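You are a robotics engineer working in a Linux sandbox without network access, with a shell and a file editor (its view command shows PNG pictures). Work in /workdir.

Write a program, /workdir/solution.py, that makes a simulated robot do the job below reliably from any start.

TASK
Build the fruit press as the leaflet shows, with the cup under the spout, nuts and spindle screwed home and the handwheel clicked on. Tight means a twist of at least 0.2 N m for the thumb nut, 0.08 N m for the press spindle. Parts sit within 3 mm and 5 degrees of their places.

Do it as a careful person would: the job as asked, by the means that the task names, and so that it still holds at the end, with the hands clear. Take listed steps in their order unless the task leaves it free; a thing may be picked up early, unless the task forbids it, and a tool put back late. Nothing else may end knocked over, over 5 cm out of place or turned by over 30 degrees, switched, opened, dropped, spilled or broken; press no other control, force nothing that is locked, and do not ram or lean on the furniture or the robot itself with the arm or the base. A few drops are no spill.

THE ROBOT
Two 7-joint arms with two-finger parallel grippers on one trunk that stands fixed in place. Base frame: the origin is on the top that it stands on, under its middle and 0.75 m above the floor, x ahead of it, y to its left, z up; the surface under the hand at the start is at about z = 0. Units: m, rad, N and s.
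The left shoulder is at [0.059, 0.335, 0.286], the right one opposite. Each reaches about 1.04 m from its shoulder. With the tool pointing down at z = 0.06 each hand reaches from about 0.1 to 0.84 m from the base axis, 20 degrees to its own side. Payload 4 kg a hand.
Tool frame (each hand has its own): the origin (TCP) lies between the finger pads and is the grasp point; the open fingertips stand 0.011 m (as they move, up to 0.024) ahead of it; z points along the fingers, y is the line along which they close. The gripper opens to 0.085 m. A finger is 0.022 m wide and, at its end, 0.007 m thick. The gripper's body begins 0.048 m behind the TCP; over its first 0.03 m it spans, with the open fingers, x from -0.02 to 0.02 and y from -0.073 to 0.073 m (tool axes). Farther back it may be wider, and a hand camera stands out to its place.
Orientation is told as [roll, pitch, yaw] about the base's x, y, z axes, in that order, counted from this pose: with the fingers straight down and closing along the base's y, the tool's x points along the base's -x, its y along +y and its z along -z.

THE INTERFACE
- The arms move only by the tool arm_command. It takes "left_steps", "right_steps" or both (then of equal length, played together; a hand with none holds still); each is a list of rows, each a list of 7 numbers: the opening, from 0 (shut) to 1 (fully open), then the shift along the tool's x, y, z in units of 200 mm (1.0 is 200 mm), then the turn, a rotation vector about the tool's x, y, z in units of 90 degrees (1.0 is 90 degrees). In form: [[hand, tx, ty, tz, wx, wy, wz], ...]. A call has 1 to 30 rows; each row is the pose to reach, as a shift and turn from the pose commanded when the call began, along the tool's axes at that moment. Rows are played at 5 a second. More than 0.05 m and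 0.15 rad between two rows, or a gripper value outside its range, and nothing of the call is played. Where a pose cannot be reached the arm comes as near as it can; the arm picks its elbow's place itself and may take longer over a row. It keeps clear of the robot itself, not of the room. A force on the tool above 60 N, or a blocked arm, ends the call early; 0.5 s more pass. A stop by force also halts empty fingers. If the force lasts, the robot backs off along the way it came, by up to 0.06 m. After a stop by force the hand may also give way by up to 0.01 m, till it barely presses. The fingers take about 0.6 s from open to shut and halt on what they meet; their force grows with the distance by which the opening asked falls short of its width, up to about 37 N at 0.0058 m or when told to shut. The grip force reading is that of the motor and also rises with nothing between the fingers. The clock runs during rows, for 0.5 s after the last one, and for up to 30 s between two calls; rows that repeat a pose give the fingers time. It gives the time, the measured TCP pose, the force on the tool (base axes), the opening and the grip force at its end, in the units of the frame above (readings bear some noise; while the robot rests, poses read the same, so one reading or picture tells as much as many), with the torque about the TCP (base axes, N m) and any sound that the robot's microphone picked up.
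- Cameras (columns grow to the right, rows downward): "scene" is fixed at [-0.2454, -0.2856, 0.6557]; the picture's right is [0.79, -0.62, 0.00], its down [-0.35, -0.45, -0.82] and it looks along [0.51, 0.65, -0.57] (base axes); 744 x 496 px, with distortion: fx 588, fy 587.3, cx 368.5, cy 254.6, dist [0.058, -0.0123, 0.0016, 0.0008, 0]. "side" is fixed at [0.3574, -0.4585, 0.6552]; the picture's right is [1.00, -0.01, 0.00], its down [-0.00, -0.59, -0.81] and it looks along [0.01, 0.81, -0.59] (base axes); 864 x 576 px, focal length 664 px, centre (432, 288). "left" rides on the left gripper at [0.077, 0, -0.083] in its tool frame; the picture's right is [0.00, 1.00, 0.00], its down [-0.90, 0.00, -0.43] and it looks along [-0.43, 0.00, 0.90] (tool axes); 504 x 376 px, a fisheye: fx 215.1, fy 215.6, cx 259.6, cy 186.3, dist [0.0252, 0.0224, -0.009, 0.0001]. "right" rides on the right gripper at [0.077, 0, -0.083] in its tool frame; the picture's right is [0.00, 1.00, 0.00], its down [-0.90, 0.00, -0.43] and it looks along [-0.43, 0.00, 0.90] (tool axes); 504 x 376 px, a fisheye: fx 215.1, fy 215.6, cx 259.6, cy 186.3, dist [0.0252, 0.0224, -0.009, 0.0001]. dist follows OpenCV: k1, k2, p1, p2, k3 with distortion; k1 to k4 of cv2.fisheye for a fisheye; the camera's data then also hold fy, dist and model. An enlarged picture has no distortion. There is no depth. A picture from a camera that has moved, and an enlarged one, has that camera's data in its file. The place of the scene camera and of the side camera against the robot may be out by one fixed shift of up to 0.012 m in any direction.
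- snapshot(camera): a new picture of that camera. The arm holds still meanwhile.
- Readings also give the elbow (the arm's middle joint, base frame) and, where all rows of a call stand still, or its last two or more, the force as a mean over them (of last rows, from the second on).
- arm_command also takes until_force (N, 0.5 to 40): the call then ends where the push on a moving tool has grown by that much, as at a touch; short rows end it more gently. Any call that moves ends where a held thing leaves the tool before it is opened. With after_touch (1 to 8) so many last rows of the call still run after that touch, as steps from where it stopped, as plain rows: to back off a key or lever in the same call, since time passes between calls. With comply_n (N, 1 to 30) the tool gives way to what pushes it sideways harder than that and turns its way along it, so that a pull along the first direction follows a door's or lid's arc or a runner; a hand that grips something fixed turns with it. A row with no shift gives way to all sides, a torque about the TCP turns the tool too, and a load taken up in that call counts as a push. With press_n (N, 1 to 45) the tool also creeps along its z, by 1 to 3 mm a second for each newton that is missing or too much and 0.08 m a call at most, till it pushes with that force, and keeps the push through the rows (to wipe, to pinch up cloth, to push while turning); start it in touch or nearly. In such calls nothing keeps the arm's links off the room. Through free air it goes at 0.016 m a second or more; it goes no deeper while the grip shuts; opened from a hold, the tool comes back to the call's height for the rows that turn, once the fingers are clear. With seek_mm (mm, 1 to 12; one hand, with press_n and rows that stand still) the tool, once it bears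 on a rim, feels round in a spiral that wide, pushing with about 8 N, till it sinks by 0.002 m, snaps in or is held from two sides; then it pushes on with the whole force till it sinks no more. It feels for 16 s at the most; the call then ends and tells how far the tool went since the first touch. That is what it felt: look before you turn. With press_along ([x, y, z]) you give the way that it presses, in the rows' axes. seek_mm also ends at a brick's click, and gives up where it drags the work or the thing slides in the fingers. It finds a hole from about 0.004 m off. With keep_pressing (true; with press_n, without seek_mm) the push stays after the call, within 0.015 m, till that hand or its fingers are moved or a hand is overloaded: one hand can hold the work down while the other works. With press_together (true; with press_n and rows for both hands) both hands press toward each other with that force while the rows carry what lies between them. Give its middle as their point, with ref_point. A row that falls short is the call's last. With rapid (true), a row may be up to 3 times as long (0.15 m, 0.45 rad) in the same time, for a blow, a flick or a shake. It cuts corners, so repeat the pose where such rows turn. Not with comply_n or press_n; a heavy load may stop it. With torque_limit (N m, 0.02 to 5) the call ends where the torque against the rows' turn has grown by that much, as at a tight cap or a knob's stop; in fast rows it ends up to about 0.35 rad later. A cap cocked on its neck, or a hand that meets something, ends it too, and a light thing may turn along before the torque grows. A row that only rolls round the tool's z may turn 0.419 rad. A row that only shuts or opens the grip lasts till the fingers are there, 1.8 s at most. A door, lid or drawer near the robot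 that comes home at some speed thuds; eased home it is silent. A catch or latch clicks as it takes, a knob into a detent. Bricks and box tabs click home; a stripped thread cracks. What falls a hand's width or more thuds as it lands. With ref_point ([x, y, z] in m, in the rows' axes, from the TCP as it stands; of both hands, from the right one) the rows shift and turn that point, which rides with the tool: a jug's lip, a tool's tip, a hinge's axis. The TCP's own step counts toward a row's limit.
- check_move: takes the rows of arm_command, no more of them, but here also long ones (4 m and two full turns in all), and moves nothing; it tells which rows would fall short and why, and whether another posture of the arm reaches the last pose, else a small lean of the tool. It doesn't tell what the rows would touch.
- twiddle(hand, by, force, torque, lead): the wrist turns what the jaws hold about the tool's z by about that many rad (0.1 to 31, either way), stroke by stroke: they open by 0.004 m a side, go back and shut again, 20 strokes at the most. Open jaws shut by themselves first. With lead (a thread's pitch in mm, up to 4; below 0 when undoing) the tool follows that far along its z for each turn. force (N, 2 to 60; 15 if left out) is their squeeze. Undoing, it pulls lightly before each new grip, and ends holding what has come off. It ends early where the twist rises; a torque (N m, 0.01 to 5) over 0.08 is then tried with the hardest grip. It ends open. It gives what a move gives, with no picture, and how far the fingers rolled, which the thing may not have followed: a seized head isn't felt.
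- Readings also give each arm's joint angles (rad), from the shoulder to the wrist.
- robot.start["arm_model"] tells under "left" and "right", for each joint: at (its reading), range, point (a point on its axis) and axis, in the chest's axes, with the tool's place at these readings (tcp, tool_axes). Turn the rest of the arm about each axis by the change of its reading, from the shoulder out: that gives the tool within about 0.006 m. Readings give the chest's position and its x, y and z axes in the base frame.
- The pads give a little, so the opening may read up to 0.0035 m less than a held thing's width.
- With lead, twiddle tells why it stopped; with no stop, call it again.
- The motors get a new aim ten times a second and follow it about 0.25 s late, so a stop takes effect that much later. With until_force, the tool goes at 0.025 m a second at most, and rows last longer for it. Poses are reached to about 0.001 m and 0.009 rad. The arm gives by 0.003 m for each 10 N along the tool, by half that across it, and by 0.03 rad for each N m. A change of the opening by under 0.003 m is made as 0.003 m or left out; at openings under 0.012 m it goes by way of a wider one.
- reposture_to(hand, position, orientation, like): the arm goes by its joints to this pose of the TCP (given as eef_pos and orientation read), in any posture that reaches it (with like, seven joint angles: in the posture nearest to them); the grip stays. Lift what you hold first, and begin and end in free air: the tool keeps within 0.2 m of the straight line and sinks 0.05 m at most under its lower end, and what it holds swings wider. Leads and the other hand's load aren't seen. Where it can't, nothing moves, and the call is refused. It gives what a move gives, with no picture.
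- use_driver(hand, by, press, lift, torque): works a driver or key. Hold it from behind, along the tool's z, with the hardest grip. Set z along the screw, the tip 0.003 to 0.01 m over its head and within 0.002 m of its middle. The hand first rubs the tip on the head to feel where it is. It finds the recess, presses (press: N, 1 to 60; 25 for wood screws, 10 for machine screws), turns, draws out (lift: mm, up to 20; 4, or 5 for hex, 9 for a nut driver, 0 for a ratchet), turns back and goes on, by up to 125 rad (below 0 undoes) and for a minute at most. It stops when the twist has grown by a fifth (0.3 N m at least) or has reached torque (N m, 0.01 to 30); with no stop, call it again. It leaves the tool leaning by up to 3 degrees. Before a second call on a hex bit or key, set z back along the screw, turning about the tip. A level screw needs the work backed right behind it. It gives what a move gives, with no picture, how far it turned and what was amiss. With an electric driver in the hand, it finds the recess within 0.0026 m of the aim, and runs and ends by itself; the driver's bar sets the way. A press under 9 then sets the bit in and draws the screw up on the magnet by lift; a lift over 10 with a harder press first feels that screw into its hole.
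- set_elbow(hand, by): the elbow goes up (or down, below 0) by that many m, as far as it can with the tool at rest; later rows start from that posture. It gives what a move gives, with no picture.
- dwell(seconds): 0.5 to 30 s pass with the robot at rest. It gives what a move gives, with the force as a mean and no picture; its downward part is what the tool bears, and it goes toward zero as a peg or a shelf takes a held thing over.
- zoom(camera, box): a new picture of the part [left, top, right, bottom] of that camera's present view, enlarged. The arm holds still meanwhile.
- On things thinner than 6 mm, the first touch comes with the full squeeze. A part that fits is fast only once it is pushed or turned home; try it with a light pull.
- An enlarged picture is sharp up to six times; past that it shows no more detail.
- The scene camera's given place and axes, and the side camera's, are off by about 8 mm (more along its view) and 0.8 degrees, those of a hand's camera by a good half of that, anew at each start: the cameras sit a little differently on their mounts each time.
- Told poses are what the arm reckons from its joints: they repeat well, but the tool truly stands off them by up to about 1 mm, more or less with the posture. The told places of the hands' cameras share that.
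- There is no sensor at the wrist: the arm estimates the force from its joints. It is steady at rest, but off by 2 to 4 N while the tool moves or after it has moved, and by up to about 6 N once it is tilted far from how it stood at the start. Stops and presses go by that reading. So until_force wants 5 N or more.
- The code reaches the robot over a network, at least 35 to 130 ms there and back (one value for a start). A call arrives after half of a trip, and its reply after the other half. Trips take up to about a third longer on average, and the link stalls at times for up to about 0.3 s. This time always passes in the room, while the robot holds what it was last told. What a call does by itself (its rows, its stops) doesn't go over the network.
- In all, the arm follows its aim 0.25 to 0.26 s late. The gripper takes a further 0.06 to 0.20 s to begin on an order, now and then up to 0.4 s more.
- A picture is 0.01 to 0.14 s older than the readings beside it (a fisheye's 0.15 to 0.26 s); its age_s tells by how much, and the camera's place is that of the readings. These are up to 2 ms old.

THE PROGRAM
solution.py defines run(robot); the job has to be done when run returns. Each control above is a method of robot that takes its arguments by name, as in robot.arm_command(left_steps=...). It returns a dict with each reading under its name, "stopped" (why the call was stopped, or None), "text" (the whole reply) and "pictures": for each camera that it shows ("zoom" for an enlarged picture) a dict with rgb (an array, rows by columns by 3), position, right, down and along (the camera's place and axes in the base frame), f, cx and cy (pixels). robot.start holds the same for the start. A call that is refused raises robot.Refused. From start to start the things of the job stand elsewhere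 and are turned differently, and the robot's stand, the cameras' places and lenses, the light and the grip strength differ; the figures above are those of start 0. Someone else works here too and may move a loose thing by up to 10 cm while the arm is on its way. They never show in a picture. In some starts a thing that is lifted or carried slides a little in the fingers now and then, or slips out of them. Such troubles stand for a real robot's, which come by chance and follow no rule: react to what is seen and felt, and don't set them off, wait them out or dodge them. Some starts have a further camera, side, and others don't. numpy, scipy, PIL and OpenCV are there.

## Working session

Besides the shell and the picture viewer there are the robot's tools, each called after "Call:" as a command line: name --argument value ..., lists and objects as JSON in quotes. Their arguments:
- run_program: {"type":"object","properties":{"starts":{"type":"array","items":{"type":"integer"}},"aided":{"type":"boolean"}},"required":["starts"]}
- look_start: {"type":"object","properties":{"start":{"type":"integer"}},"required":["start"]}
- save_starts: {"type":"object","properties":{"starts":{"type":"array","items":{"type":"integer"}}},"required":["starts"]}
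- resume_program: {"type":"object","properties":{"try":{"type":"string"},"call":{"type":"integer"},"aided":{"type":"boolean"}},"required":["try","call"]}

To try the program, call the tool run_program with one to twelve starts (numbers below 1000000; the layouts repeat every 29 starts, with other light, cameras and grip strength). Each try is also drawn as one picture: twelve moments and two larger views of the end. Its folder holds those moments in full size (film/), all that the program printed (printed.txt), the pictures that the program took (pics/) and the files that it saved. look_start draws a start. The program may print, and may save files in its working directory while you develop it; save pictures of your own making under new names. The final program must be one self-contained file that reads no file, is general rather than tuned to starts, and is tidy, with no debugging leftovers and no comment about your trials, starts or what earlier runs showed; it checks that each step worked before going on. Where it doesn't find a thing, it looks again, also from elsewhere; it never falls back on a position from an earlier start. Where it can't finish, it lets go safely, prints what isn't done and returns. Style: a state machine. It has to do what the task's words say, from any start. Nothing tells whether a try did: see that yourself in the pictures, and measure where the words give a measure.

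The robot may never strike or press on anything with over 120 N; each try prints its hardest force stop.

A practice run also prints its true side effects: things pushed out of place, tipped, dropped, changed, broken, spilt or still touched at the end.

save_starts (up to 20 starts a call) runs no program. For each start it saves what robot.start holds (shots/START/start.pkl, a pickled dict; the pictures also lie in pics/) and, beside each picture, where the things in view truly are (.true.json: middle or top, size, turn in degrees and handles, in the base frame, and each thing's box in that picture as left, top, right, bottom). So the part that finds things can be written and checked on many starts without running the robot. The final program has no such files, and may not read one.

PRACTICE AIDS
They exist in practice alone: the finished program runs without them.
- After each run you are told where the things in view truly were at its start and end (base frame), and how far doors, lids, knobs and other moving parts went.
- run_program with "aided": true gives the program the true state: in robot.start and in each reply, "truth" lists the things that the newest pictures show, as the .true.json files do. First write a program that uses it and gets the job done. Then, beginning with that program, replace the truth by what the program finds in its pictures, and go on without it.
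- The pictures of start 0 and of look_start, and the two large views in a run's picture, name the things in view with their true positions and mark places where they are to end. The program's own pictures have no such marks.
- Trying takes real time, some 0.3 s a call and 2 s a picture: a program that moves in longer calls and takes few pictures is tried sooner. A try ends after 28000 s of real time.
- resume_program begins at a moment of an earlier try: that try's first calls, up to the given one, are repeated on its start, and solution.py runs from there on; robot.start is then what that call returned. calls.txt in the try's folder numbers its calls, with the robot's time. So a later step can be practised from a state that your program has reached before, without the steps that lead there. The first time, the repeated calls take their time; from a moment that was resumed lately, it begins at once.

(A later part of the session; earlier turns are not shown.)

```bash
cd /workdir; cat src/g_search.py
```

```text
# --------------------------------------------------------------------------------------- search

COARSE, FINE = (6, 4, 3, 2, 1.5, 1, 0.7), (3, 2, 1.5, 1, 0.7)
ANYHOW, ON_TABLE, LOOSE = (6, 6, 6, 10, 10, 10), (8, 8, 0.5, 0.1, 0.1, 6), (3, 3, 2, 3, 3, 3)
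LEVEL, STEADY, SEATED = (5, 5, 0.5, 0.1, 0.1, 4), (1.5, 1.5, 0.1, 0.03, 0.03, 1), (3, 3, 0.8, 3, 3, 3)
IN_HAND = (1.5, 1.5, 0.5, 0.8, 0.8, 2.5)
FAINT, CONVINCING, PLAIN = 0.42, 0.55, 0.8


def grid(middle, radius, step):
    """Points on a level disc."""
    ticks = np.arange(-radius, radius + step / 2, step)
    offsets = np.stack(np.meshgrid(ticks, ticks, 0.0), -1).reshape(-1, 3)
    return middle + offsets[norm(offsets, axis=1) <= radius]


def tint_around(shape, views, places, known=()):
    """The share of a shape's tint in the pictures about each place; where known bodies explain it, it counts less."""
    total, count = np.zeros((2, len(places)))
    for view in views:
        pixels = view.project(places)
        shown = view.inside(pixels, 0)
        if shown.any():
            size = int(min(1.2 * shape.radius * view.scale_at(places[shown].mean(0)), 400)) + 1
            columns, rows = np.int32(pixels[shown]).T
            total[shown] += cv2.blur(view.tinted(*shape.tints) * (1 - 0.7 * view.silhouette(known)), (size, size))[rows, columns]
            count[shown] += 1
    return total / np.maximum(count, 1)


def tint_share(shape, pose, views, others):
    """How much of what the views show of a shape has its tint."""
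    points, tinted = apply(pose, shape.inner), []
    for view in views:
        shown = points[view.shows(points) & ~hidden(points, view.eye, [view.gripper, *others])]
        tinted.extend(view.tinted(*shape.tints)[tuple(np.int32(view.project(shown)).T[::-1])])
    return (sum(tinted) + 1.5) / (len(tinted) + 3)


def judge(kind, pose, views, doubt, reaches, others, plane=np.eye(4)):
    """Fits a thing to the views; returns how well they show it by its edges and its tint, and its pose.

    Grey things mirror other tints. An underside has few edges, and so has to fit better.
    """
    shape = kind.shape
    views = [view for view in views if view.shows(apply(pose, shape.inner)).sum() > 10]
    if not views:
        return 0.0, pose
    pose, share = fit(shape, pose, views, doubt, reaches, others, plane)
    tinted = tint_share(shape, pose, views, others) / (0.5 if "grey" in shape.tints else 0.75)
    return share * np.sqrt(min(tinted, 1)) - 0.06 * (pose[2, 2] < -0.5 and not kind.reversible), pose


def exposure(shape, pose, views, others):
    """How much of a shape the views have in sight."""
    points = apply(pose, shape.edges[::3, :3])
    return np.any([view.shows(points) & ~hidden(points, view.eye, [view.gripper, *others]) for view in views], 0).mean()


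def crowding(shape, pose, views, others):
    """How much of what the views show right round a shape is neither the table nor a known thing."""
    strange = []
    for view in views:
        if view.shows(apply(pose, shape.centre)):
            gaps = cv2.distanceTransform(np.uint8(~view.silhouette([(shape, pose)])), cv2.DIST_L2, 3) / view.scale_at(pose[:3, 3])
            strange.extend(~view.tinted("wood", "oak")[(abs(gaps - 7) < 3) & ~view.silhouette([view.gripper, *others])])
    return sum(strange) / max(len(strange), 1)


def likely_poses(shape, views, places, attitudes, slack, apart, most=6):
    """The few places and attitudes, no two alike, at which the views best show a shape's edges."""
    if not len(places):
        return []
    attitudes, shortlist, found = np.array(attitudes), [], []
    for k, support in enumerate(edge_support(shape, views, places, attitudes @ shift(*-shape.centre), slack)):
        shortlist += [(support[at], k, at) for at in np.argsort(-support)[:20 + 2000 // len(attitudes)] if support[at] > 0.4]
    for _, k, at in sorted(shortlist, reverse=True):
        if all(norm(places[at] - place) > apart or (attitudes[k] * attitude).sum() < 2 + 2 * np.cos(np.radians(25)) for place, attitude in found):
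            found.append((places[at], attitudes[k]))
            if len(found) == most:
                break
    return [shift(*place) @ attitude @ shift(*-shape.centre) for place, attitude in found]


def poses_near(kind, pose, views, plane, spread):
    """Likely poses of a thing that has shifted by up to the spread and turned a little within a plane."""
    axes, shape = frame(axes=plane[:3, :3]), kind.shape
    spins = kind.symmetry == ROUND and abs(pose[:3, 2] @ plane[:3, 2]) > 0.99
    angles = [0] if spins else np.linspace(-24, 24, 2 * int(shape.radius / 6) + 3)
    attitudes = [axes @ turn("z", angle) @ axes.T @ frame(axes=pose[:3, :3]) for angle in angles]
    step = 1 + spread / 42
    return likely_poses(shape, views, apply(pose, shape.centre) + apply(axes, grid(0, spread, step)), attitudes, 0.9 * step, 2.7 * step)


def slack_for(shape):
    """How coarsely (mm) the table may be searched for a shape."""
    return float(np.clip(shape.radius / 18, 2.2, 9))


def on_map(view, image, z):
    """A picture, as it falls on the map's cells at a height; 0 outside it."""
    lens = np.array([[view.focal, 0, view.middle[0]], [0, view.focal, view.middle[1]], [0, 0, 1]])
    cells = np.array([[0, MAP_CELL, MAP_ORIGIN[0]], [MAP_CELL, 0, MAP_ORIGIN[1]], [0, 0, z], [0, 0, 1]])
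    return cv2.warpPerspective(np.uint8(image), lens @ inv(view.camera)[:3] @ cells, MAP_SIZE[::-1], flags=cv2.INTER_NEAREST | cv2.WARP_INVERSE_MAP)


class Table:
    """What is known of the table: the things on it, its walls, and the heights of whatever else stands there."""

    ROBOT_ROWS, TALLEST = int((140 - MAP_ORIGIN[0]) / MAP_CELL), 160

    def __init__(self):
        self.things, self.lost, self.refuted = [], [], []
        self.corner, self.wood = np.zeros(2), np.zeros(MAP_SIZE, int)
        self.clutter = np.full(MAP_SIZE, 260, np.float32)
        self.clutter[:self.ROBOT_ROWS] = 0

    def all(self, kind):
        return [thing for thing in self.things if thing.kind is kind]

    def around(self, thing, pose):
        """The other bodies that are near a thing, if it stands at a pose with all that it carries."""
        change, middle = pose @ inv(thing.pose), apply(pose, thing.kind.shape.centre)
        others = [Thing(other.kind, change @ other.pose) if other.rides_on(thing) else other for other in self.things if other is not thing]
        near = [other.body for other in others if norm((other.middle - middle)[:2]) < other.kind.shape.radius + thing.kind.shape.radius + 60]
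        return [*near, (CLAMP, shift()), (COLUMNS, shift())]

    def move(self, thing, pose):
        change = pose @ inv(thing.pose)
        for other in self.things:
            if other is thing or other.rides_on(thing):
                other.pose = change @ other.pose

    def put(self, thing, pose, on=None):
        self.lost.remove(thing)
        self.things.append(thing)
        thing.pose, thing.on = pose, on

    def lose(self, thing):
        self.things.remove(thing)
        self.lost.append(thing)
        thing.on = None

    def refute(self, thing):
        self.refuted.append(Thing(thing.kind, thing.pose))

    def heights(self, without=()):
        return np.maximum(self.clutter, height_map([(CLAMP, shift()), *(thing.body for thing in self.things if thing not in without)]))

    def find_walls(self, views):
        """The walls stand where the wood ends, ahead and on the left."""
        self.wood += sum(np.array([0, -1, 1])[on_map(view, 1 + view.tinted("wood"), 0)] for view in views)
        cells = np.argwhere(cv2.morphologyEx(np.uint8(self.wood > 0), cv2.MORPH_OPEN, np.ones((15, 15))))
        if len(cells):
            self.corner = MAP_ORIGIN + MAP_CELL * cells.max(0) - 5

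    def find_leaflets(self, views):
        """A leaflet stands where no view shows wood within its footprint, and some show wood before and beside it."""
        bare = functools.reduce(np.maximum, (on_map(view, view.tinted("wood"), 0) for view in views))
        pattern = np.ones((50, 190), np.float32)
        pattern[10:, 10:-10] = -0.7
        scores = cv2.filter2D(np.float32(bare), -1, pattern / (pattern > 0).sum(), anchor=(95, 10), borderType=cv2.BORDER_CONSTANT)
        scores[cells_of(self.corner - 120)[0]:] = 0
        while scores.max() > 0.55:
            row, column = np.unravel_index(scores.argmax(), MAP_SIZE)
            scores[:, max(column - 170, 0):column + 170] = 0
            self.things.append(Thing(LEAFLET, shift(*MAP_ORIGIN + MAP_CELL * np.array([row - 1, column]))))

    def map_clutter(self, views):
        """Keeps as clutter the space through which no view sees the table or a known thing."""
        beyond, bodies = np.ones(MAP_SIZE, bool), [thing.body for thing in self.things]
        beyond[tuple(slice(cell) for cell in cells_of(self.corner - 10))] = False
        verdicts = []
        for view in views:
            pixels = np.stack(np.meshgrid(*map(np.arange, view.rgb.shape[1::-1])), -1)
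            rays = np.dstack([(pixels - view.middle) / view.focal, np.ones(pixels.shape[:2])]) @ view.camera[:3, :3].T
            ground = view.eye - rays * view.eye[2] / rays[..., 2:]
            clear = view.tinted("wood") | beyond[cells_of(ground)] | ndimage.maximum_filter(view.silhouette(bodies), 15)
            verdicts.append((1 + clear) * ~view.silhouette([view.gripper]))
        self.clutter[:] = 0
        for z in range(10, self.TALLEST + 1, 10):
            taken = functools.reduce(np.maximum, (on_map(view, verdict, z) for view, verdict in zip(views, verdicts))) == 1
            self.clutter[cv2.morphologyEx(np.uint8(taken), cv2.MORPH_OPEN, np.ones((3, 3))) > 0] = z + 10 if z < self.TALLEST else 2 * z
        self.clutter[:self.ROBOT_ROWS] = 0

    def match(self, thing, views, doubt, reaches, plane=np.eye(4), spread=21.0, lookalikes=False, leaning=False, slides=()):
        """How well the views show a thing at or near its known pose, and where; its lookalikes, a lean and some slides may be tried too."""
        def rate(pose, reaches, doubt=doubt):
            return judge(thing.kind, pose, views, doubt, reaches, self.around(thing, pose), plane)

        def better(match, rivals, margin=0.04, toll=0.0):
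            """A rival has to be better by a margin, and by a toll for each mm and degree that it is farther off."""
            return max([match, *rivals], key=lambda rival: rival[0] - margin * (rival is not match) - toll * sum(thing.distance_from(rival[1])))

        match = rate(thing.pose, reaches)
        if match[0] < PLAIN or (slides and not thing.is_at(match[1], 1.5, 1.5)):
            guesses = [shift(*slide) @ thing.pose for slide in slides] + poses_near(thing.kind, thing.pose, views, plane, spread)
            match = better(match, [rate(pose, FINE) for pose in guesses], toll=0.17 / spread)
        if match[0] < PLAIN and leaning:
            match = better(match, [rate(thing.pose @ turn(axis, lean), COARSE, ANYHOW) for axis in "xy" for lean in (10, -10)], margin=0.15)
        return better(match, [rate(match[1] @ change, COARSE) for change in thing.kind.lookalikes if lookalikes])

    def rate(self, thing, poses, views, doubt, slack):
        """Pairs of merit and pose for some guesses at where a lost thing is."""
        found, reaches = [], [reach for reach in (14, 8, 5, 3, 2) if reach < 2.5 * slack]
        for pose in poses:
            others = self.around(thing, pose)
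            merit, pose = judge(thing.kind, pose, views, doubt, reaches, others)
            points = apply(pose, thing.kind.shape.inner)
            buried = np.any([points[:, 2] < -2, *(shape.distances(apply(inv(at), points)) < -2 for shape, at in others)], 0).mean()
            merit *= min(exposure(thing.kind.shape, pose, views, others) / 0.7, 1)
            found.append((merit - buried - 0.35 * crowding(thing.kind.shape, pose, views, others), pose))
        return found

    def search_table(self, thing, rests, views, middle, radius):
        """Where a thing may lie on the table within a radius."""
        kind, shape, found = thing.kind, thing.kind.shape, []
        slack, taken = slack_for(shape), height_map([other.body for other in self.things])
        for rest in rests:
            lying = kind.resting(rest)
            places = grid(np.r_[middle[:2], apply(lying, shape.centre)[2]], radius, 1.3 * slack)
            places = places[(taken[cells_of(places)] == 0) & (places[:, :2] < self.corner - 15).all(1)]
            fill = (height_map([(shape, lying)])[cells_of(grid(0, 0.68 * shape.radius, 2))] > 0).mean()
            places = places[tint_around(shape, views, places) > 0.45 * fill]
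            period = 360 / kind.symmetry if abs(rest[2, 2]) > 0.99 else 360
            yaws = np.linspace(0, period, int(np.radians(period) * shape.radius / (2.4 * slack)) + 1, endpoint=False)
            poses = likely_poses(shape, views, places, [turn("z", yaw) @ rest for yaw in yaws], slack, 7 * slack)
            found += self.rate(thing, poses, views, ON_TABLE, slack)
        return found

    def search_scans(self, thing, rests, scans):
        """Where a thing may lie on the table; a match counts by how well the other lookouts bear it out."""
        shape, found = thing.kind.shape, []
        matches = [match for views in scans for match in self.search_table(thing, rests, views, (340, views[0].eye[1]), 420)]
        for merit, pose in sorted(matches, key=itemgetter(0), reverse=True)[:12]:
            others = self.around(thing, pose)
            merits = [self.rate(thing, [pose], views, ON_TABLE, slack_for(shape))[0][0] for views in scans if exposure(shape, pose, views, others) > 0.7]
            found.append(((merit + np.median(merits + [merit / 2] * (len(merits) < 2))) / 2, pose))
        return found

    def search_above(self, thing, views, middle, radius):
        """Where a thing may lie within a radius in any attitude, also on or against other things; on a leaflet there are only drawings."""
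        kind, shape = thing.kind, thing.kind.shape
        slack = float(np.clip(shape.radius / 12, 2.4, 8))
        places = np.concatenate([grid(np.r_[middle[:2], z], radius, 1.4 * slack) for z in np.arange(4, 230, 1.4 * slack)])
        leaflets = self.all(LEAFLET)
        tops = ndimage.maximum_filter(self.heights(without=leaflets), int(2 * shape.radius / MAP_CELL))
        tops[height_map([leaflet.body for leaflet in leaflets]) > 0] = -shape.radius
        places = places[places[:, 2] < tops[cells_of(places)] + 0.7 * shape.radius]
        attitudes = [attitude for attitude in attitudes_of(np.degrees(2.6 * slack / shape.radius), 360 / kind.symmetry)
                     if attitude[2, 2] > -0.1 or not kind.reversible]
        tints = tint_around(shape, views, places, [other.body for other in self.things if other.kind.shape.tints == shape.tints])
        best = np.argsort(-tints)[:int(1e7 / len(attitudes))]
        places = places[best[tints[best] > 0.1]]
        matches = self.rate(thing, likely_poses(shape, views, places, attitudes, slack, 3 * slack, 20), views, ANYHOW, slack)
        again = [pose @ change for _, pose in sorted(matches, key=itemgetter(0))[-3:] for change in (np.eye(4), *kind.lookalikes)]
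        return matches + self.rate(thing, again, views, ANYHOW, 3)

    def trust(self, thing, match):
        """A match counts for less far from both the stand and the thing's last place, and each time that it was refuted."""
        merit, pose = match
        remote = sum(max(min(norm((pose - known.pose)[:2, 3]) for known in (thing, stand)) - 400, 0) for stand in self.all(STAND))
        return merit - remote / 1500 - 0.12 * sum(other.kind is thing.kind and other.is_at(pose, 8, 20) for other in self.refuted)

    def adopt(self, thing, matches):
        """Gives a lost thing the pose of its best match, if that convinces; returns whether it does."""
        best = max(matches, key=lambda match: self.trust(thing, match), default=None)
        if not best or self.trust(thing, best) < CONVINCING:
            return False
        self.put(thing, best[1])
        blots, count = ndimage.label(self.clutter)
        covered = ndimage.mean(ndimage.maximum_filter(height_map([thing.body]) > 0, 21), blots, range(count + 1))
        self.clutter[(covered > 0.7)[blots]] = 0
        return True

    def find(self, thing, views, middle, radius):
        """Looks for a lost thing in some views of one place."""
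        matches = self.search_table(thing, thing.kind.rests, views, middle, radius) + self.rate(thing, [thing.pose], views, LOOSE, 3)
        if all(self.trust(thing, match) < PLAIN for match in matches):
            matches += self.search_above(thing, views, middle, radius)
        return self.adopt(thing, matches)

    def review(self, views, middle):
        """Checks the things in sight about a place, fixtures first and then from the top down.

        A fixture that has moved takes along what it carries. Staves that the hoop binds need no check.
        """
        near = [thing for thing in self.things if norm((thing.middle - middle)[:2]) < 130 + thing.kind.shape.radius / 2]
        for thing in sorted(near, key=lambda thing: (bool(thing.kind.pinches), -thing.bottom)):
            fixture = not thing.kind.pinches
            bound = thing.kind is STAVE and any(hoop.on and hoop.on is thing.on for hoop in self.all(HOOP))
            in_sight = 0 if bound or thing.kind is LEAFLET else exposure(*thing.body, views, self.around(thing, thing.pose))
            if in_sight < 0.35:
                continue
            match = self.match(thing, views, LEVEL if fixture else LOOSE, COARSE, spread=110 if fixture else 4, leaning=not fixture)
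            merit, pose = self.trust(thing, match), match[1]
            askew = merit > PLAIN and norm(apply(inv(thing.pose) @ pose, (0, 0, 2 * thing.kind.shape.centre[2]))[:2]) > 5.5
            if fixture:
                if merit > CONVINCING and not thing.is_at(pose, 2.5, 1.5):
                    self.move(thing, pose)
            elif merit > FAINT and not askew and thing.is_at(pose, 8, max(7, 300 / thing.kind.shape.radius)):
                continue
            elif merit > PLAIN:
                thing.pose, thing.on = pose, None
            elif in_sight > 0.7 or not thing.on:
                self.refute(thing)
                self.lose(thing)
```

```bash
cd /workdir; cat src/f_parts.py src/e_space.py; cat x8.py x2.py x7.py; cat dev/dg.py
```

```text
# ---------------------------------------------------------------------------------------- parts


@dataclass(eq=False)
class Pinch:
    """Where the pads meet a part: they close along the y axis of the place, and their tips pass it by up to reach.

    They come down its z axis, or pitched from it by up to the sweep.
    """

    place: np.ndarray
    width: float
    play: float
    reach: float
    cost: float = 0.0
    sweep: int = 144

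    @property
    def opening(self):
        return min(self.width + 2 * self.play, FULL_OPENING)

    def grip(self, pitch, depth):
        """The tool's pose in the part's frame."""
        return self.place @ pointing(0, pitch) @ shift(z=depth - fingertip(self.width))


@dataclass(eq=False)
class Kind:
    """A sort of thing: its shape, how often it repeats itself round its z axis, how it can lie and be held."""

    name: str
    shape: Shape
    symmetry: int
    rests: list
    pinches: list = field(default_factory=list)
    reversible: bool = False
    lookalikes: list = field(default_factory=list)

    def turns(self):
        """The changes of pose that leave it as it is."""
        ends = [np.eye(4), shift(z=2 * self.shape.centre[2]) @ OVERTURNED][:1 + self.reversible]
        return [end @ turn("z", 360 * k / self.symmetry) for end in ends for k in range(self.symmetry)]

    @functools.lru_cache(maxsize=None)
    def admits(self, pinch, pitch, depth):
        """Whether the open hand is clear of it in a grip."""
        return self.shape.distances(apply(pinch.grip(pitch, depth), hand_skin(pinch.opening))).min() > -0.5

    def resting(self, rest):
        """The pose on the table with the middle over the origin."""
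        pose = rest @ shift(*-self.shape.centre)
        return raised(pose, -apply(pose, self.shape.vertices)[:, 2].min())


ROUND = 24
UPRIGHT, ON_FACE, ON_SIDE, OVERTURNED = np.eye(4), turn("x", 90), turn("y", 90), turn("y", 180)
SPOUT_UP = turn("y", -60)  # Let go like this, the pan settles upright.
STAND = Kind("stand", stand_shape(), 1, [UPRIGHT], lookalikes=[turn("z", 180)])
LEAFLET = Kind("leaflet", leaflet_shape(), 1, [UPRIGHT])
RACK = Kind("rack", rack_shape(False), 2, [UPRIGHT])
FULL_RACK = Kind("rack", rack_shape(True), 2, [UPRIGHT])
HOLDER = Kind("holder", holder_shape(), ROUND, [UPRIGHT])
CUP = Kind("cup", cup_shape(), ROUND, [UPRIGHT, ON_SIDE, OVERTURNED], [Pinch(shift(z=21), 42, 9, 7)],
           lookalikes=[shift(z=38.6) @ OVERTURNED])
PAN = Kind("pan", pan_shape(), 1, [UPRIGHT, OVERTURNED, SPOUT_UP],
           [*(Pinch(turn("z", azimuth) @ flat(60.6, 0, yaw, 18), 3.5, 2, 6.5) for azimuth in (180, 120, -120, 60, -60) for yaw in (90, -90)),
            *(Pinch(flat(77, 0, yaw, 7) @ OVERTURNED, 23.6, 6, 6, cost=6) for yaw in (0, 180))],
           lookalikes=[turn("z", azimuth) for azimuth in range(60, 360, 60)])
STAVE = Kind("stave", stave_shape(), 2, [UPRIGHT, ON_FACE, ON_SIDE],
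             [Pinch(shift(z=60), 8, 7, 8), Pinch(flat(0, 0, 90, 60), 36, 6, 8, cost=3), Pinch(flat(0, 0, 90, 40), 36, 5, 6, cost=8),
              Pinch(shift(z=35) @ ON_FACE, 70, 5, 6, cost=10)],
             reversible=True)
HOOP = Kind("hoop", hoop_shape(), 6, [UPRIGHT, OVERTURNED, ON_FACE],
            [*(Pinch(turn("z", 30) @ flat(42.5, 0, yaw, 13), 12, 5, 4.5, sweep=84) for yaw in (90, -90)),
             *(Pinch(turn("z", 30) @ flat(46.75, 0, yaw) @ OVERTURNED, 3.5, 5, 6, cost=6, sweep=72) for yaw in (90, -90))],
            lookalikes=[shift(z=16) @ OVERTURNED])
PLUNGER = Kind("plunger", plunger_shape(), ROUND, [UPRIGHT, turn("y", 111)], [Pinch(shift(z=68), 18, 8, 7)])
YOKE = Kind("yoke", yoke_shape(), 2, [UPRIGHT, OVERTURNED, ON_FACE, ON_SIDE],
            [*(Pinch(shift(x, 0, 10), 30, 8, 7, cost=abs(x) / 6) for x in (0, 35, -35)),
             *(Pinch(shift(x, 0, 8) @ ON_FACE, 16, 8, 7, cost=6) for x in (30, -30))])
NUT = Kind("nut", nut_shape(), ROUND, [UPRIGHT, OVERTURNED, ON_SIDE], [Pinch(shift(z=10.5), 27.6, 8, 7.5)],
           lookalikes=[shift(z=16) @ OVERTURNED])
SPINDLE = Kind("spindle", spindle_shape(), ROUND, [ON_SIDE, turn("y", 70.5)],
               [Pinch(shift(z=33.5), 28, 8, 5.5), Pinch(shift(z=12), 10.6, 4, 5, cost=8), Pinch(shift(z=54), 10, 4, 5, cost=10),
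                *(Pinch(shift(z=27) @ turn("x", roll), 54, 6, 6, cost=14) for roll in (90, -90))],
               lookalikes=[shift(z=67) @ OVERTURNED])
WHEEL = Kind("handwheel", wheel_shape(), ROUND, [UPRIGHT, OVERTURNED, ON_SIDE], [Pinch(shift(z=9), 55, 9, 6)],
             lookalikes=[shift(z=18) @ OVERTURNED])


@dataclass(eq=False)
class Thing:
    """A thing on the table, or in its place on another one."""

    kind: Kind
    pose: np.ndarray
    on: "Thing" = None

    @property
    def body(self):
        return self.kind.shape, self.pose

    @property
    def middle(self):
        return apply(self.pose, self.kind.shape.centre)

    @property
    def bottom(self):
        return apply(self.pose, self.kind.shape.vertices)[:, 2].min()

    @property
    def top(self):
        return apply(self.pose, self.kind.shape.vertices)[:, 2].max()

    def rides_on(self, other):
        return self.on is not None and (self.on is other or self.on.rides_on(other))

    def distance_from(self, pose):
        """How far (mm and degrees) it is from a pose, or from the nearest one that looks the same."""
        shifted = norm(self.middle - apply(pose, self.kind.shape.centre))
        if self.kind.symmetry == ROUND:
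            return shifted, min(angle_between((self.pose @ same)[:3, 2], pose[:3, 2]) for same in self.kind.turns[::ROUND])
        return shifted, np.degrees(min(norm(untwist(inv(pose) @ self.pose @ same)[3:]) for same in self.kind.turns))

    def nearest(self, pose):
        """Of the poses that look the same as a given one, that which is turned least from its own."""
        return max((pose @ same for same in self.kind.turns), key=lambda alike: (alike * self.pose)[:3, :3].sum())

    def is_at(self, pose, millimetres, degrees):
        return bool(np.less(self.distance_from(pose), (millimetres, degrees)).all())

    def sits_at(self, pose, perch=0.0):
        """Whether it stands in a place or up to its perch above it; heights are seen less well than the rest."""
        height = self.middle[2] - apply(pose, self.kind.shape.centre)[2]
        return -6 < height < perch + 4.5 and self.is_at(raised(pose, height), 2.8, 4.5)


@dataclass(eq=False)
class Step:
    """One step of the leaflet: a part's place on a base thing, and how it gets there.

    The part is let down from the hover height, after a look at the base within the focus radius. One
    that has to be screwed or pressed home first comes to rest by its perch above the place. One whose
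    grip would get in the way is let go by its drop above it.
    """

    name: str
    kind: Kind
    base: Kind
    place: np.ndarray
    hover: float
    focus: float
    perch: float = 0.0
    lead: float = 0.0
    torque: float = 0.0
    drop: float = 0.0
    part: Thing = None
    done: bool = False
    attempts: int = 0
    daring: int = 0
    drags: int = 0
    failures: list = field(default_factory=list)


def leaflet_steps():
    """The staves by the posts come first, while they can be held by their edges."""
    slots = [turn("z", azimuth) @ flat(STAVE_RADIUS, 0, 90, 4) for azimuth in (90, -90, 150, -150, 30, -30)]
    return [
        Step("cup", CUP, STAND, shift(SEAT_X, 0, 14), 10, 70),
        Step("pan", PAN, STAND, shift(z=PLATFORM), 14, 100),
        *(Step(f"stave {number}", STAVE, PAN, slot, 22, 55) for number, slot in enumerate(slots, 1)),
        Step("hoop", HOOP, PAN, shift(z=61), 19, 85, drop=5.5),
        Step("plunger", PLUNGER, HOOP, shift(z=-45), 68, 75),
        Step("yoke", YOKE, STAND, flat(0, 0, 90, POST_TOP), 42, 130),
        *(Step(f"thumb nut {number}", NUT, YOKE, shift(x, 0, 16), 28, 70, 8.4, 1.25, 0.3) for number, x in ((1, POST_Y), (2, -POST_Y))),
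        Step("spindle", SPINDLE, YOKE, shift(z=-5.5), 36, 70, 12.2, 3.0, 0.15),
        Step("handwheel", WHEEL, YOKE, shift(z=36), 22, 90, 2.8),
    ]
# ----------------------------------------------------------------------------------- free space

MAP_ORIGIN, MAP_CELL, MAP_SIZE = np.array([-160.0, -900.0]), 2.5, (400, 780)
MAST = np.array([0, 0, 90.0]), np.array([-210, 0, 900.0])
CLAMP = Shape().rod(52, 0, 80).prism(rectangle(-120, 72, -32, 32), 0, 108)
COLUMNS = Shape().rod(45, 0, 330, SHOULDERS["left"][:2]).rod(45, 0, 330, SHOULDERS["right"][:2])


def cells_of(points):
    """Row and column of the map's cell under each point."""
    cells = np.rint((points[..., :2] - MAP_ORIGIN) / MAP_CELL).astype(int)
    return cells[..., 0].clip(0, MAP_SIZE[0] - 1), cells[..., 1].clip(0, MAP_SIZE[1] - 1)


def height_map(things):
    """The height of the highest solid over each cell."""
    heights = np.zeros(MAP_SIZE, np.float32)
    solids = [apply(pose, vertices) for shape, pose in things for vertices, _ in shape.solids]
    for vertices in sorted(solids, key=lambda solid: solid[:, 2].max()):
        hull = cv2.convexHull(np.column_stack(cells_of(vertices)[::-1]).astype(np.int32))
        cv2.fillConvexPoly(heights, hull, float(vertices[:, 2].max()))
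    return heights


def hand_skin(gap):
    return np.r_[gripper_shape(float(round(gap))).skin, CAMERA_BODY.skin]


def links(side, joints):
    """The arm's column, upper arm, forearm and wrist, each as two ends and a radius."""
    elbow, wrist, tool = forward(side, joints)
    shoulder = SHOULDERS[side]
    return [(shoulder * (1, 1, 0), shoulder, 52), (shoulder, elbow, 60), (elbow, wrist, 56), (wrist, apply(tool, (0, 0, -150)), 48)]


class Space:
    """The room that one arm has: among the things on the table, the walls, the mast and the other arm."""

    LAYER, CEILING, AMPLE = 4.0, 412.0, 90.0

    def __init__(self, heights, corner, postures):
        self.corner, self.postures = corner, postures
        layers, taken, beside = [], None, None
        for z in np.arange(0, self.CEILING, self.LAYER):
            if taken is None or (taken != (heights > z + 1)).any():
                taken = heights > z + 1
                beside = cv2.distanceTransform(np.uint8(~taken), cv2.DIST_L2, 5)
                beside = np.uint8(np.clip(beside - 0.5, 0, self.AMPLE / MAP_CELL) * MAP_CELL)
            layers.append(np.minimum(beside, layers[-1] + np.uint8(self.LAYER)) if layers else beside)
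        self.field = np.array(layers)

    def distances(self, points):
        """From each point to the nearest thing or wall."""
        layer = (points[..., 2] / self.LAYER).astype(int).clip(0, len(self.field) - 1)
        found = self.field[(layer, *cells_of(points))].astype(float)
        return np.minimum(found, (self.corner - points[..., :2]).min(-1))

    def around(self, points):
        """The room around a body; below zero by how much of it is inside something."""
        distances = self.distances(points)
        return distances.min() - 0.2 * (distances <= 0).sum()

    def for_posture(self, side, joints, skin):
        """The room around an arm whose hand has this skin."""
        own, other = links(side, joints), [link for name in SHOULDERS if name != side for link in links(name, self.postures[name])]
        points = apply(forward(side, joints)[2], skin)
        rooms = [self.around(points), 3 * points[:, 2].min() + 12]
        spine = np.concatenate([np.linspace(a, b, 7) for a, b, _ in own[1:]])
        radii = np.repeat([radius for _, _, radius in own[1:]], 7)
        rooms.append((self.corner - spine[1:, :2] - radii[1:, None]).min())
        rooms.append((self.distances(spine[7:]) - radii[7:]).min())
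        for a, b, radius in [*other, (*MAST, 25)]:
            rooms.append((distance_to_segment(spine, a, b) - radii).min() - radius)
        for a, b, radius in [*other, (*MAST, 25), *own[:2]]:
            rooms.append(distance_to_segment(points[::9], a, b).min() - radius)
        return min(rooms)

    def reach(self, side, tool, skin):
        """The posture with most room and ease for a tool pose, and that room; None if there is none."""
        options = []
        for swivel in (0, 20, -20, 40, -40):
            joints = posture(side, tool, swivel)
            if joints is not None:
                options.append((joints, self.for_posture(side, joints, skin)))
                if not swivel and options[0][1] > 8 and strain(joints) < 1:
                    break
        return max(options, key=lambda option: min(option[1], 15) - strain(option[0]), default=None)

    def passable(self, side, start, end, skin, margin):
        """Whether the way between two postures has the margin, or near its ends at least the room that they have."""
        count = int(norm((end - start) * (700, 600, 400, 500, 300, 330, 130)) / 14) + 2
        ends = [self.for_posture(side, joints, skin) - 1 for joints in (start, end)]
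        for k in np.random.default_rng(0).permutation(count - 1) + 1:
            needed = min(margin, ends[0] + 1.5 * (k - 1), ends[1] + 1.5 * (count - k - 1))
            if self.for_posture(side, start + (end - start) * k / count, skin) < needed:
                return False
        return True

    def routes(self, side, start, end, skin):
        """Ways from one posture to another, short and roomy ones first: a straight rise, then postures to swing through.

        The last posture may lie straight above the end.
        """
        @functools.lru_cache(maxsize=None)
        def room(joints):
            return self.for_posture(side, np.array(joints), skin)

        def stations(joints):
            tool, swivel = forward(side, joints)[2], swivel_of(side, joints)
            found = [(0, [joints])]
            for height in (50, 100, 160, 230):
                lifted = posture(side, raised(tool, height), swivel)
                if lifted is None or abs(lifted - found[-1][1][0]).max() > 0.7:
                    break
                found.append((height, [lifted]))
            found = [(height, path) for height, path in found if not height or room(tuple(path[0])) > 3]
            drawn_up = [np.r_[joints[0], lean, 0, bend, 0, wrist, joints[6]] for lean, bend, wrist in ((0.15, 1.25, 1.74), (0.3, 0.7, 1.6))]
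            return found + [(height, [*path, high]) for height, path in found for high in drawn_up]

        @functools.lru_cache(maxsize=None)
        def clear(a, b, margin):
            return self.passable(side, np.array(a), np.array(b), skin, margin)

        found = [(rise, [*up, *down[::-1]], (rise + drop) / 400) for rise, up in stations(start) for drop, down in stations(end)]
        found.sort(key=lambda way: way[2] + abs(np.diff(way[1], axis=0)).max(1).sum() + 0.4 * len(way[1]))
        for margin in (28, 12, 3):
            for rise, path, _ in found:
                stops = [*map(tuple, path)]
                if all(room(stop) > margin for stop in stops[1:-1]) and all(clear(a, b, margin) for a, b in zip(stops, stops[1:])):
                    yield rise, path[1:]


def strain(joints):
    """A cost for joints near their limits, a shoulder turned to the mast, an elbow swung out, and a stretched elbow or wrist."""
    slack = np.array([0.45, 0.2, 0.3, 0.2, 0.3, 0.2, 0.6])
    near_limits = (np.clip(1 - (JOINT_LIMITS - abs(joints)) / slack, 0, None) ** 2).sum()
    return 6 * near_limits + 40 * max(joints[0] - 1.9, 0) + 3 * abs(joints[2]) + 16 * max(0.5 - joints[3], 0) + 6 * max(0.35 - abs(joints[5]), 0)

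# ---- development: drag loose parts about on the open table
RNG = np.random.default_rng()
def print(*a): say('  print', *a)
TODO = [WHEEL, SPINDLE, NUT, SPINDLE, HOOP, YOKE, WHEEL]
_ways = Planner.ways_out
def ways_out(s):
    skin = apply(s.source, s.kind.shape.skin); found = []
    for heading in RNG.permutation(polygon(24, 1)):
        if all(s.space.around(skin + np.r_[l * heading, 0]) > 0 for l in range(10, 61, 10)) and s.source[0, 3] + 60 * heading[0] > 110: found.append(np.r_[60 * heading, 0])
    return found
Planner.ways_out = ways_out
_product = product
def product(a, b):
    out = list(_product(a, b))
    return [[(0, 0)], [(20, 0)], [(-40, 0)], [(20, 15)]][RNG.integers(4)] if a == (0, 20, -20, 40, -40) else out
_drag = Builder.drag
_play = Hand.play
def play(s, poses, **k):
    r = _play(s, poses, **k)
    if 'press_n' in k or 'until_force' in k: say('   play', list(k)[0], show(s.tool), s.reply[s.side + '_force'], s.reply['text'][:0])
    return r
Hand.play = play
def choose(s):
    if s.doubts: return State.REVIEW
    if LOG.get('was') is not None:
        was, way = LOG.pop('was'); say('  DRAGGED', s.part.kind.name, 'asked', way, 'moved', s.part.middle - was, 'lost' * (s.part in s.table.lost), show(s.part.pose))
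    s.step = s.steps[0]
    while TODO:
        parts = s.table.all(TODO.pop(0))
        if parts:
            s.part = parts[0]; s.way_out = Planner(s.table, s.part).drag()
            if s.way_out:
                LOG['was'] = s.part.middle, s.way_out[2]; say('  DRAG', s.part.kind.name, show(s.part.pose), s.way_out[0], show(s.way_out[1])); return State.DRAG
    return State.FINISH
Builder.choose = choose


# ---- development logging (not part of the final program)
import pickle, time, os, sys, traceback, warnings
warnings.filterwarnings('ignore', 'Gimbal')
np.set_printoptions(precision=1, suppress=True, linewidth=220)
LOG = dict(n=0, t=0.0, b=None, calls=0, merits=[])
def say(*a):
    with open('log.txt', 'a') as f: f.write(f"[{LOG['t']:.0f} c{LOG['calls']} cpu{time.process_time():.0f}] " + ' '.join(str(x) for x in a) + '\n')
def show(T): return np.r_[T[:3, 3], np.degrees(Rotation.from_matrix(T[:3, :3]).as_euler('xyz'))]
def diff(A, B):
    d = untwist(inv(A) @ B); return np.r_[d[:3], np.degrees(d[3:])]
def pack(v): return dict(tool=v.tool, gap=v.gap, focal=v.focal, middle=v.middle, side=v.side, png=cv2.imencode('.jpg', v.rgb, [1, 96, cv2.IMWRITE_JPEG_SAMPLING_FACTOR, cv2.IMWRITE_JPEG_SAMPLING_FACTOR_444])[1])
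def draw(v, items, others=(), reach=1):
    im = np.ascontiguousarray(v.rgb[..., ::-1]).copy()
    for shape, pose in items:
        m = Matches(v, shape, pose, reach, [*others, v.gripper]); ok = m.agreeing(pose)
        for u, k in zip(v.project(apply(pose, m.points)), ok): cv2.circle(im, tuple(int(a) for a in np.round(u * 16)), 14, (0, 255, 0) if k else (255, 0, 255), -1, cv2.LINE_AA, 4)
    return im
def snapshot_state(b):
    T = b.table.things
    return dict(things=[(t.kind.name, t.pose) for t in T], on=[T.index(t.on) if t.on in T else None for t in T], lost=[(t.kind.name, t.pose) for t in b.table.lost],
                corner=b.table.corner, err={s: h.lens.error.copy() for s, h in b.hands.items()}, done=[s.done for s in b.steps],
                joints={s: h.joints for s, h in b.hands.items()}, t=LOG['t'], calls=LOG['calls'])
class Spy:
    def __init__(s, robot): s.r = robot; s.start = robot.start; s.Refused = robot.Refused
    def __getattr__(s, name):
        def call(**k):
            LOG['calls'] += 1
            try: r = getattr(s.r, name)(**k)
            except s.r.Refused as e: say('  REFUSED', name, str(e)[:200], np.round(LOG['b'].hand.joints, 2).tolist(), np.round(k.get('like', 0), 2).tolist()); raise
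            LOG['t'] = r.get('time_s', LOG['t'])
            if 'truth' in r and name == 'zoom': LOG['truth'] = r['truth']
            if 'seek_mm' in k: say('  SEEK')
            if r.get('stopped') or r.get('heard'): say('  stop', name, (r.get('stopped') or '')[:110], 'heard', r.get('heard'))
            return r
        return call
_zoom = Hand.zoom
def zoom(s, box):
    v = _zoom(s, box); v.side = s.side; v.n = LOG['n'] = LOG['n'] + 1; LOG['last'] = v
    with open('views.pkl', 'ab') as f: pickle.dump(dict(pack(v), n=v.n, state=snapshot_state(LOG['b']), truth=LOG.pop('truth', None)), f)
    return v
Hand.zoom = zoom
_match = Table.match
def match(s, thing, views, doubt, *a, **k):
    LOG['merits'] = []; r = _match(s, thing, views, doubt, *a, **k); v = views[-1]; m = LOG['merits']
    what = 'many' if len(views) > 1 else 'base' if doubt is STEADY else 'held' if doubt is IN_HAND else 'measure'
    say(f'  v{v.n}', what, thing.kind.name, 'OK' if r[0] > CONVINCING else 'FAIL', '%.2f' % r[0], '(%.2f %.2f of %d)' % (m[0], max(m[1:]), len(m) - 1) if m[1:] else '', 'd', diff(thing.pose, r[1]), '->', show(r[1]))
    if len(views) == 1: cv2.imwrite(f'v{v.n:03d}.jpg', draw(v, [(thing.kind.shape, r[1])], s.around(thing, r[1])))
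    return r
Table.match = match
_judge = judge
def judge(*a, **k):
    r = _judge(*a, **k); LOG['merits'].append(r[0]); return r
_adopt = Table.adopt
def adopt(s, thing, matches):
    r = _adopt(s, thing, matches); m = sorted(matches, key=lambda m: -m[0])
    say('  adopt', r, thing.kind.name, *(('%.2f' % m[0][0], show(m[0][1]), 'next', ['%.2f' % k for k, p in m if norm(p[:3, 3] - m[0][1][:3, 3]) > 15][:2]) if m else ()))
    return r
Table.adopt = adopt
_review = Table.review
def review(s, views, p): say('  views', [v.n for v in views]); return _review(s, views, p)
Table.review = review
def wrap_state(name):
    f = getattr(Builder, name)
    def g(s):
        say(name.upper(), s.step.name if s.step else '', s.hand.side, s.doubts[0] if name == 'review' else '')
        try: r = f(s)
        except Exception as e: say('  EXC', type(e).__name__, e); raise
        if name == 'choose' and r is State.APPROACH:
            t = s.transfer; lean = lambda P: round(np.degrees(np.arccos(min(1, -(P @ t.grip)[2, 2]))))
            say('  plan', s.step.name.replace(' ', '_'), s.part.kind.name, t.side, 'cost %.1f' % t.cost, 'w', t.pinch.width, 'lean', lean(t.source), lean(t.goal), '' if t.final else 'RELAY', show(t.source), show(t.goal))
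        if name == 'calibrate': say('  lens', *[h.lens.error * [1, 1, 1, 1e3, 1e3, 1e3] for h in s.hands.values()], show(s.stand.pose), s.table.corner, np.round(LOG['merits'][-4:], 2).tolist())
        if name in ('take_stock', 'search'): pickle.dump(dict(snapshot_state(s), clutter=s.table.clutter.astype(np.uint16), lens={k: h.lens.data for k, h in s.hands.items()}), open(f'table{LOG["n"]}.pkl', 'wb'))
        return r
    setattr(Builder, name, g)
for _s in State: wrap_state(_s.name.lower())
def run(robot):
    b = LOG['b'] = Builder(Spy(robot))
    try: b.run()
    except Exception: say(traceback.format_exc()); print(traceback.format_exc()[-600:])
    say('END', *[f'\n    {t.kind.name} {show(t.pose)}' for t in b.table.things])

# ---- development: quiet prints, and parts let go on purpose during the swing to practise the recovery
MOST, DROP_SPAN, CHANCE = 5, (-0.15, 1.0), dict(plunger=0.4, yoke=0.4, nut=0.25, spindle=0.6, handwheel=0.6)
RNG = np.random.default_rng()
_print = print
def print(*a): say('  print', *a); (_print(*a) if 'ot done' in a[0] or 'built' in a[0] or 'Traceback' in a[0] or 'Error' in a[0] else None)
_travel = Builder.travel
def travel(s, joints):
    hand = s.hand
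    if hand.held_width and LOG.setdefault('drops', 0) < MOST and RNG.random() < CHANCE.get(s.part.kind.name, 0):
        route = next(s.space().routes(hand.side, hand.joints, joints, s.skin()), None)
        if route:
            LOG['drops'] += 1; s.parked.discard(hand.side); CHANCE[s.part.kind.name] *= 0.5; share = RNG.uniform(*DROP_SPAN)
            if route[0] and share > 0: hand.move(raised(hand.aim, route[0]), settle=0)
            path = [hand.joints, *route[1]]; lengths = np.r_[0, np.cumsum([norm(forward(hand.side, a)[2][:3, 3] - forward(hand.side, b)[2][:3, 3]) + 1 for a, b in zip(path, path[1:])])]
            at = share * lengths[-1]
            for a, b, l0, l1 in zip(path, path[1:], lengths, lengths[1:]):
                if l0 < at:
                    end = a + (b - a) * min((at - l0) / (l1 - l0), 1); pieces = int((abs(end - a) / 0.9).max()) + 1
                    for k in range(1, pieces + 1): hand.swing(a + (end - a) * k / pieces)
            say('  INJECT', s.part.kind.name, '%.2f' % share, show(hand.tool @ s.hold))
            for o in (min(hand.gap + 22, 85), 0): r = s.robot.arm_command(**{f'{hand.side}_steps': [[o / 85, 0, 0, 0, 0, 0, 0]] * 4})
            hand.read(r); raise Slipped('injected')
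    return _travel(s, joints)
Builder.travel = travel
_choose = Builder.choose
def choose(s):
    if s.setbacks > 13 or LOG['t'] > 3200 or time.process_time() > 1100: say('  ABORT'); _print('ABORT'); return State.FINISH
    return _choose(s)
Builder.choose = choose
# dg.py RUN:n ... : what choose does at a logged state
import sys,time; sys.path.insert(0,'/workdir/dev')
from rv import *
from multiprocessing import Pool
def job(a):
    r,_,n=a.partition(':'); t0=time.process_time(); tb=Run(r).table(int(n)); out=[]
    b=Builder.__new__(Builder); b.table=tb; b.steps=leaflet_steps(); b.stand=tb.all(STAND)[0]; b.doubts=[]; b.searches=99; b.transfer=None
    b.doubt=lambda p: State.CHOOSE
    import core; core.print=lambda *a: None
    for s in b.steps:
        b.step=s
        if b.base is None: break
        place=b.base.pose@s.place
        p=next((p for p in b.loose_parts() if p.kind is s.kind and p.on and p.is_at(place,4,6)),None)
        if p: s.part,s.done=p,True
    first=None
    for _ in range(9):
        try: r=b.choose()
        except Setback as e: out.append('SETBACK'); continue
        first=first or b.step
        if r is State.FINISH or b.step is not first: break
        if r is State.APPROACH:
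            t=b.transfer; lean=lambda P: round(np.degrees(np.arccos(min(1,-(P@t.grip)[2,2]))))
            out.append(f"{b.part.kind.name} {t.side[0]} {t.cost:.0f} w{t.pinch.width:g} {lean(t.source)}/{lean(t.goal)}"+('' if t.final else ' RELAY'))
            if len(out)==1 and b.part.top<45:
                d=Planner(tb,b.part).drag(); out.append(f'(drag would be {d and (d[0],show(d[1]).round(),d[2].round())})')
            b.part.pose=t.goal; b.part.on=None
        if r is State.DRAG:
            side,tool,way=b.way_out; out.append(f'DRAG {b.part.kind.name} {side} {show(tool).round()} {way.round()}'); b.part.pose=shift(*way)@b.part.pose; b.step.drags+=1
        if r in (State.SCREW,State.PRESS): break
        out[-1:]=[f'{o} {time.process_time()-t0:.0f}s' for o in out[-1:]]
    return f'{a}: '+'; '.join(out)
if __name__=='__main__':
    with Pool(2) as p:
        for s in p.imap(job,sys.argv[1:]): print(s,flush=True)
```

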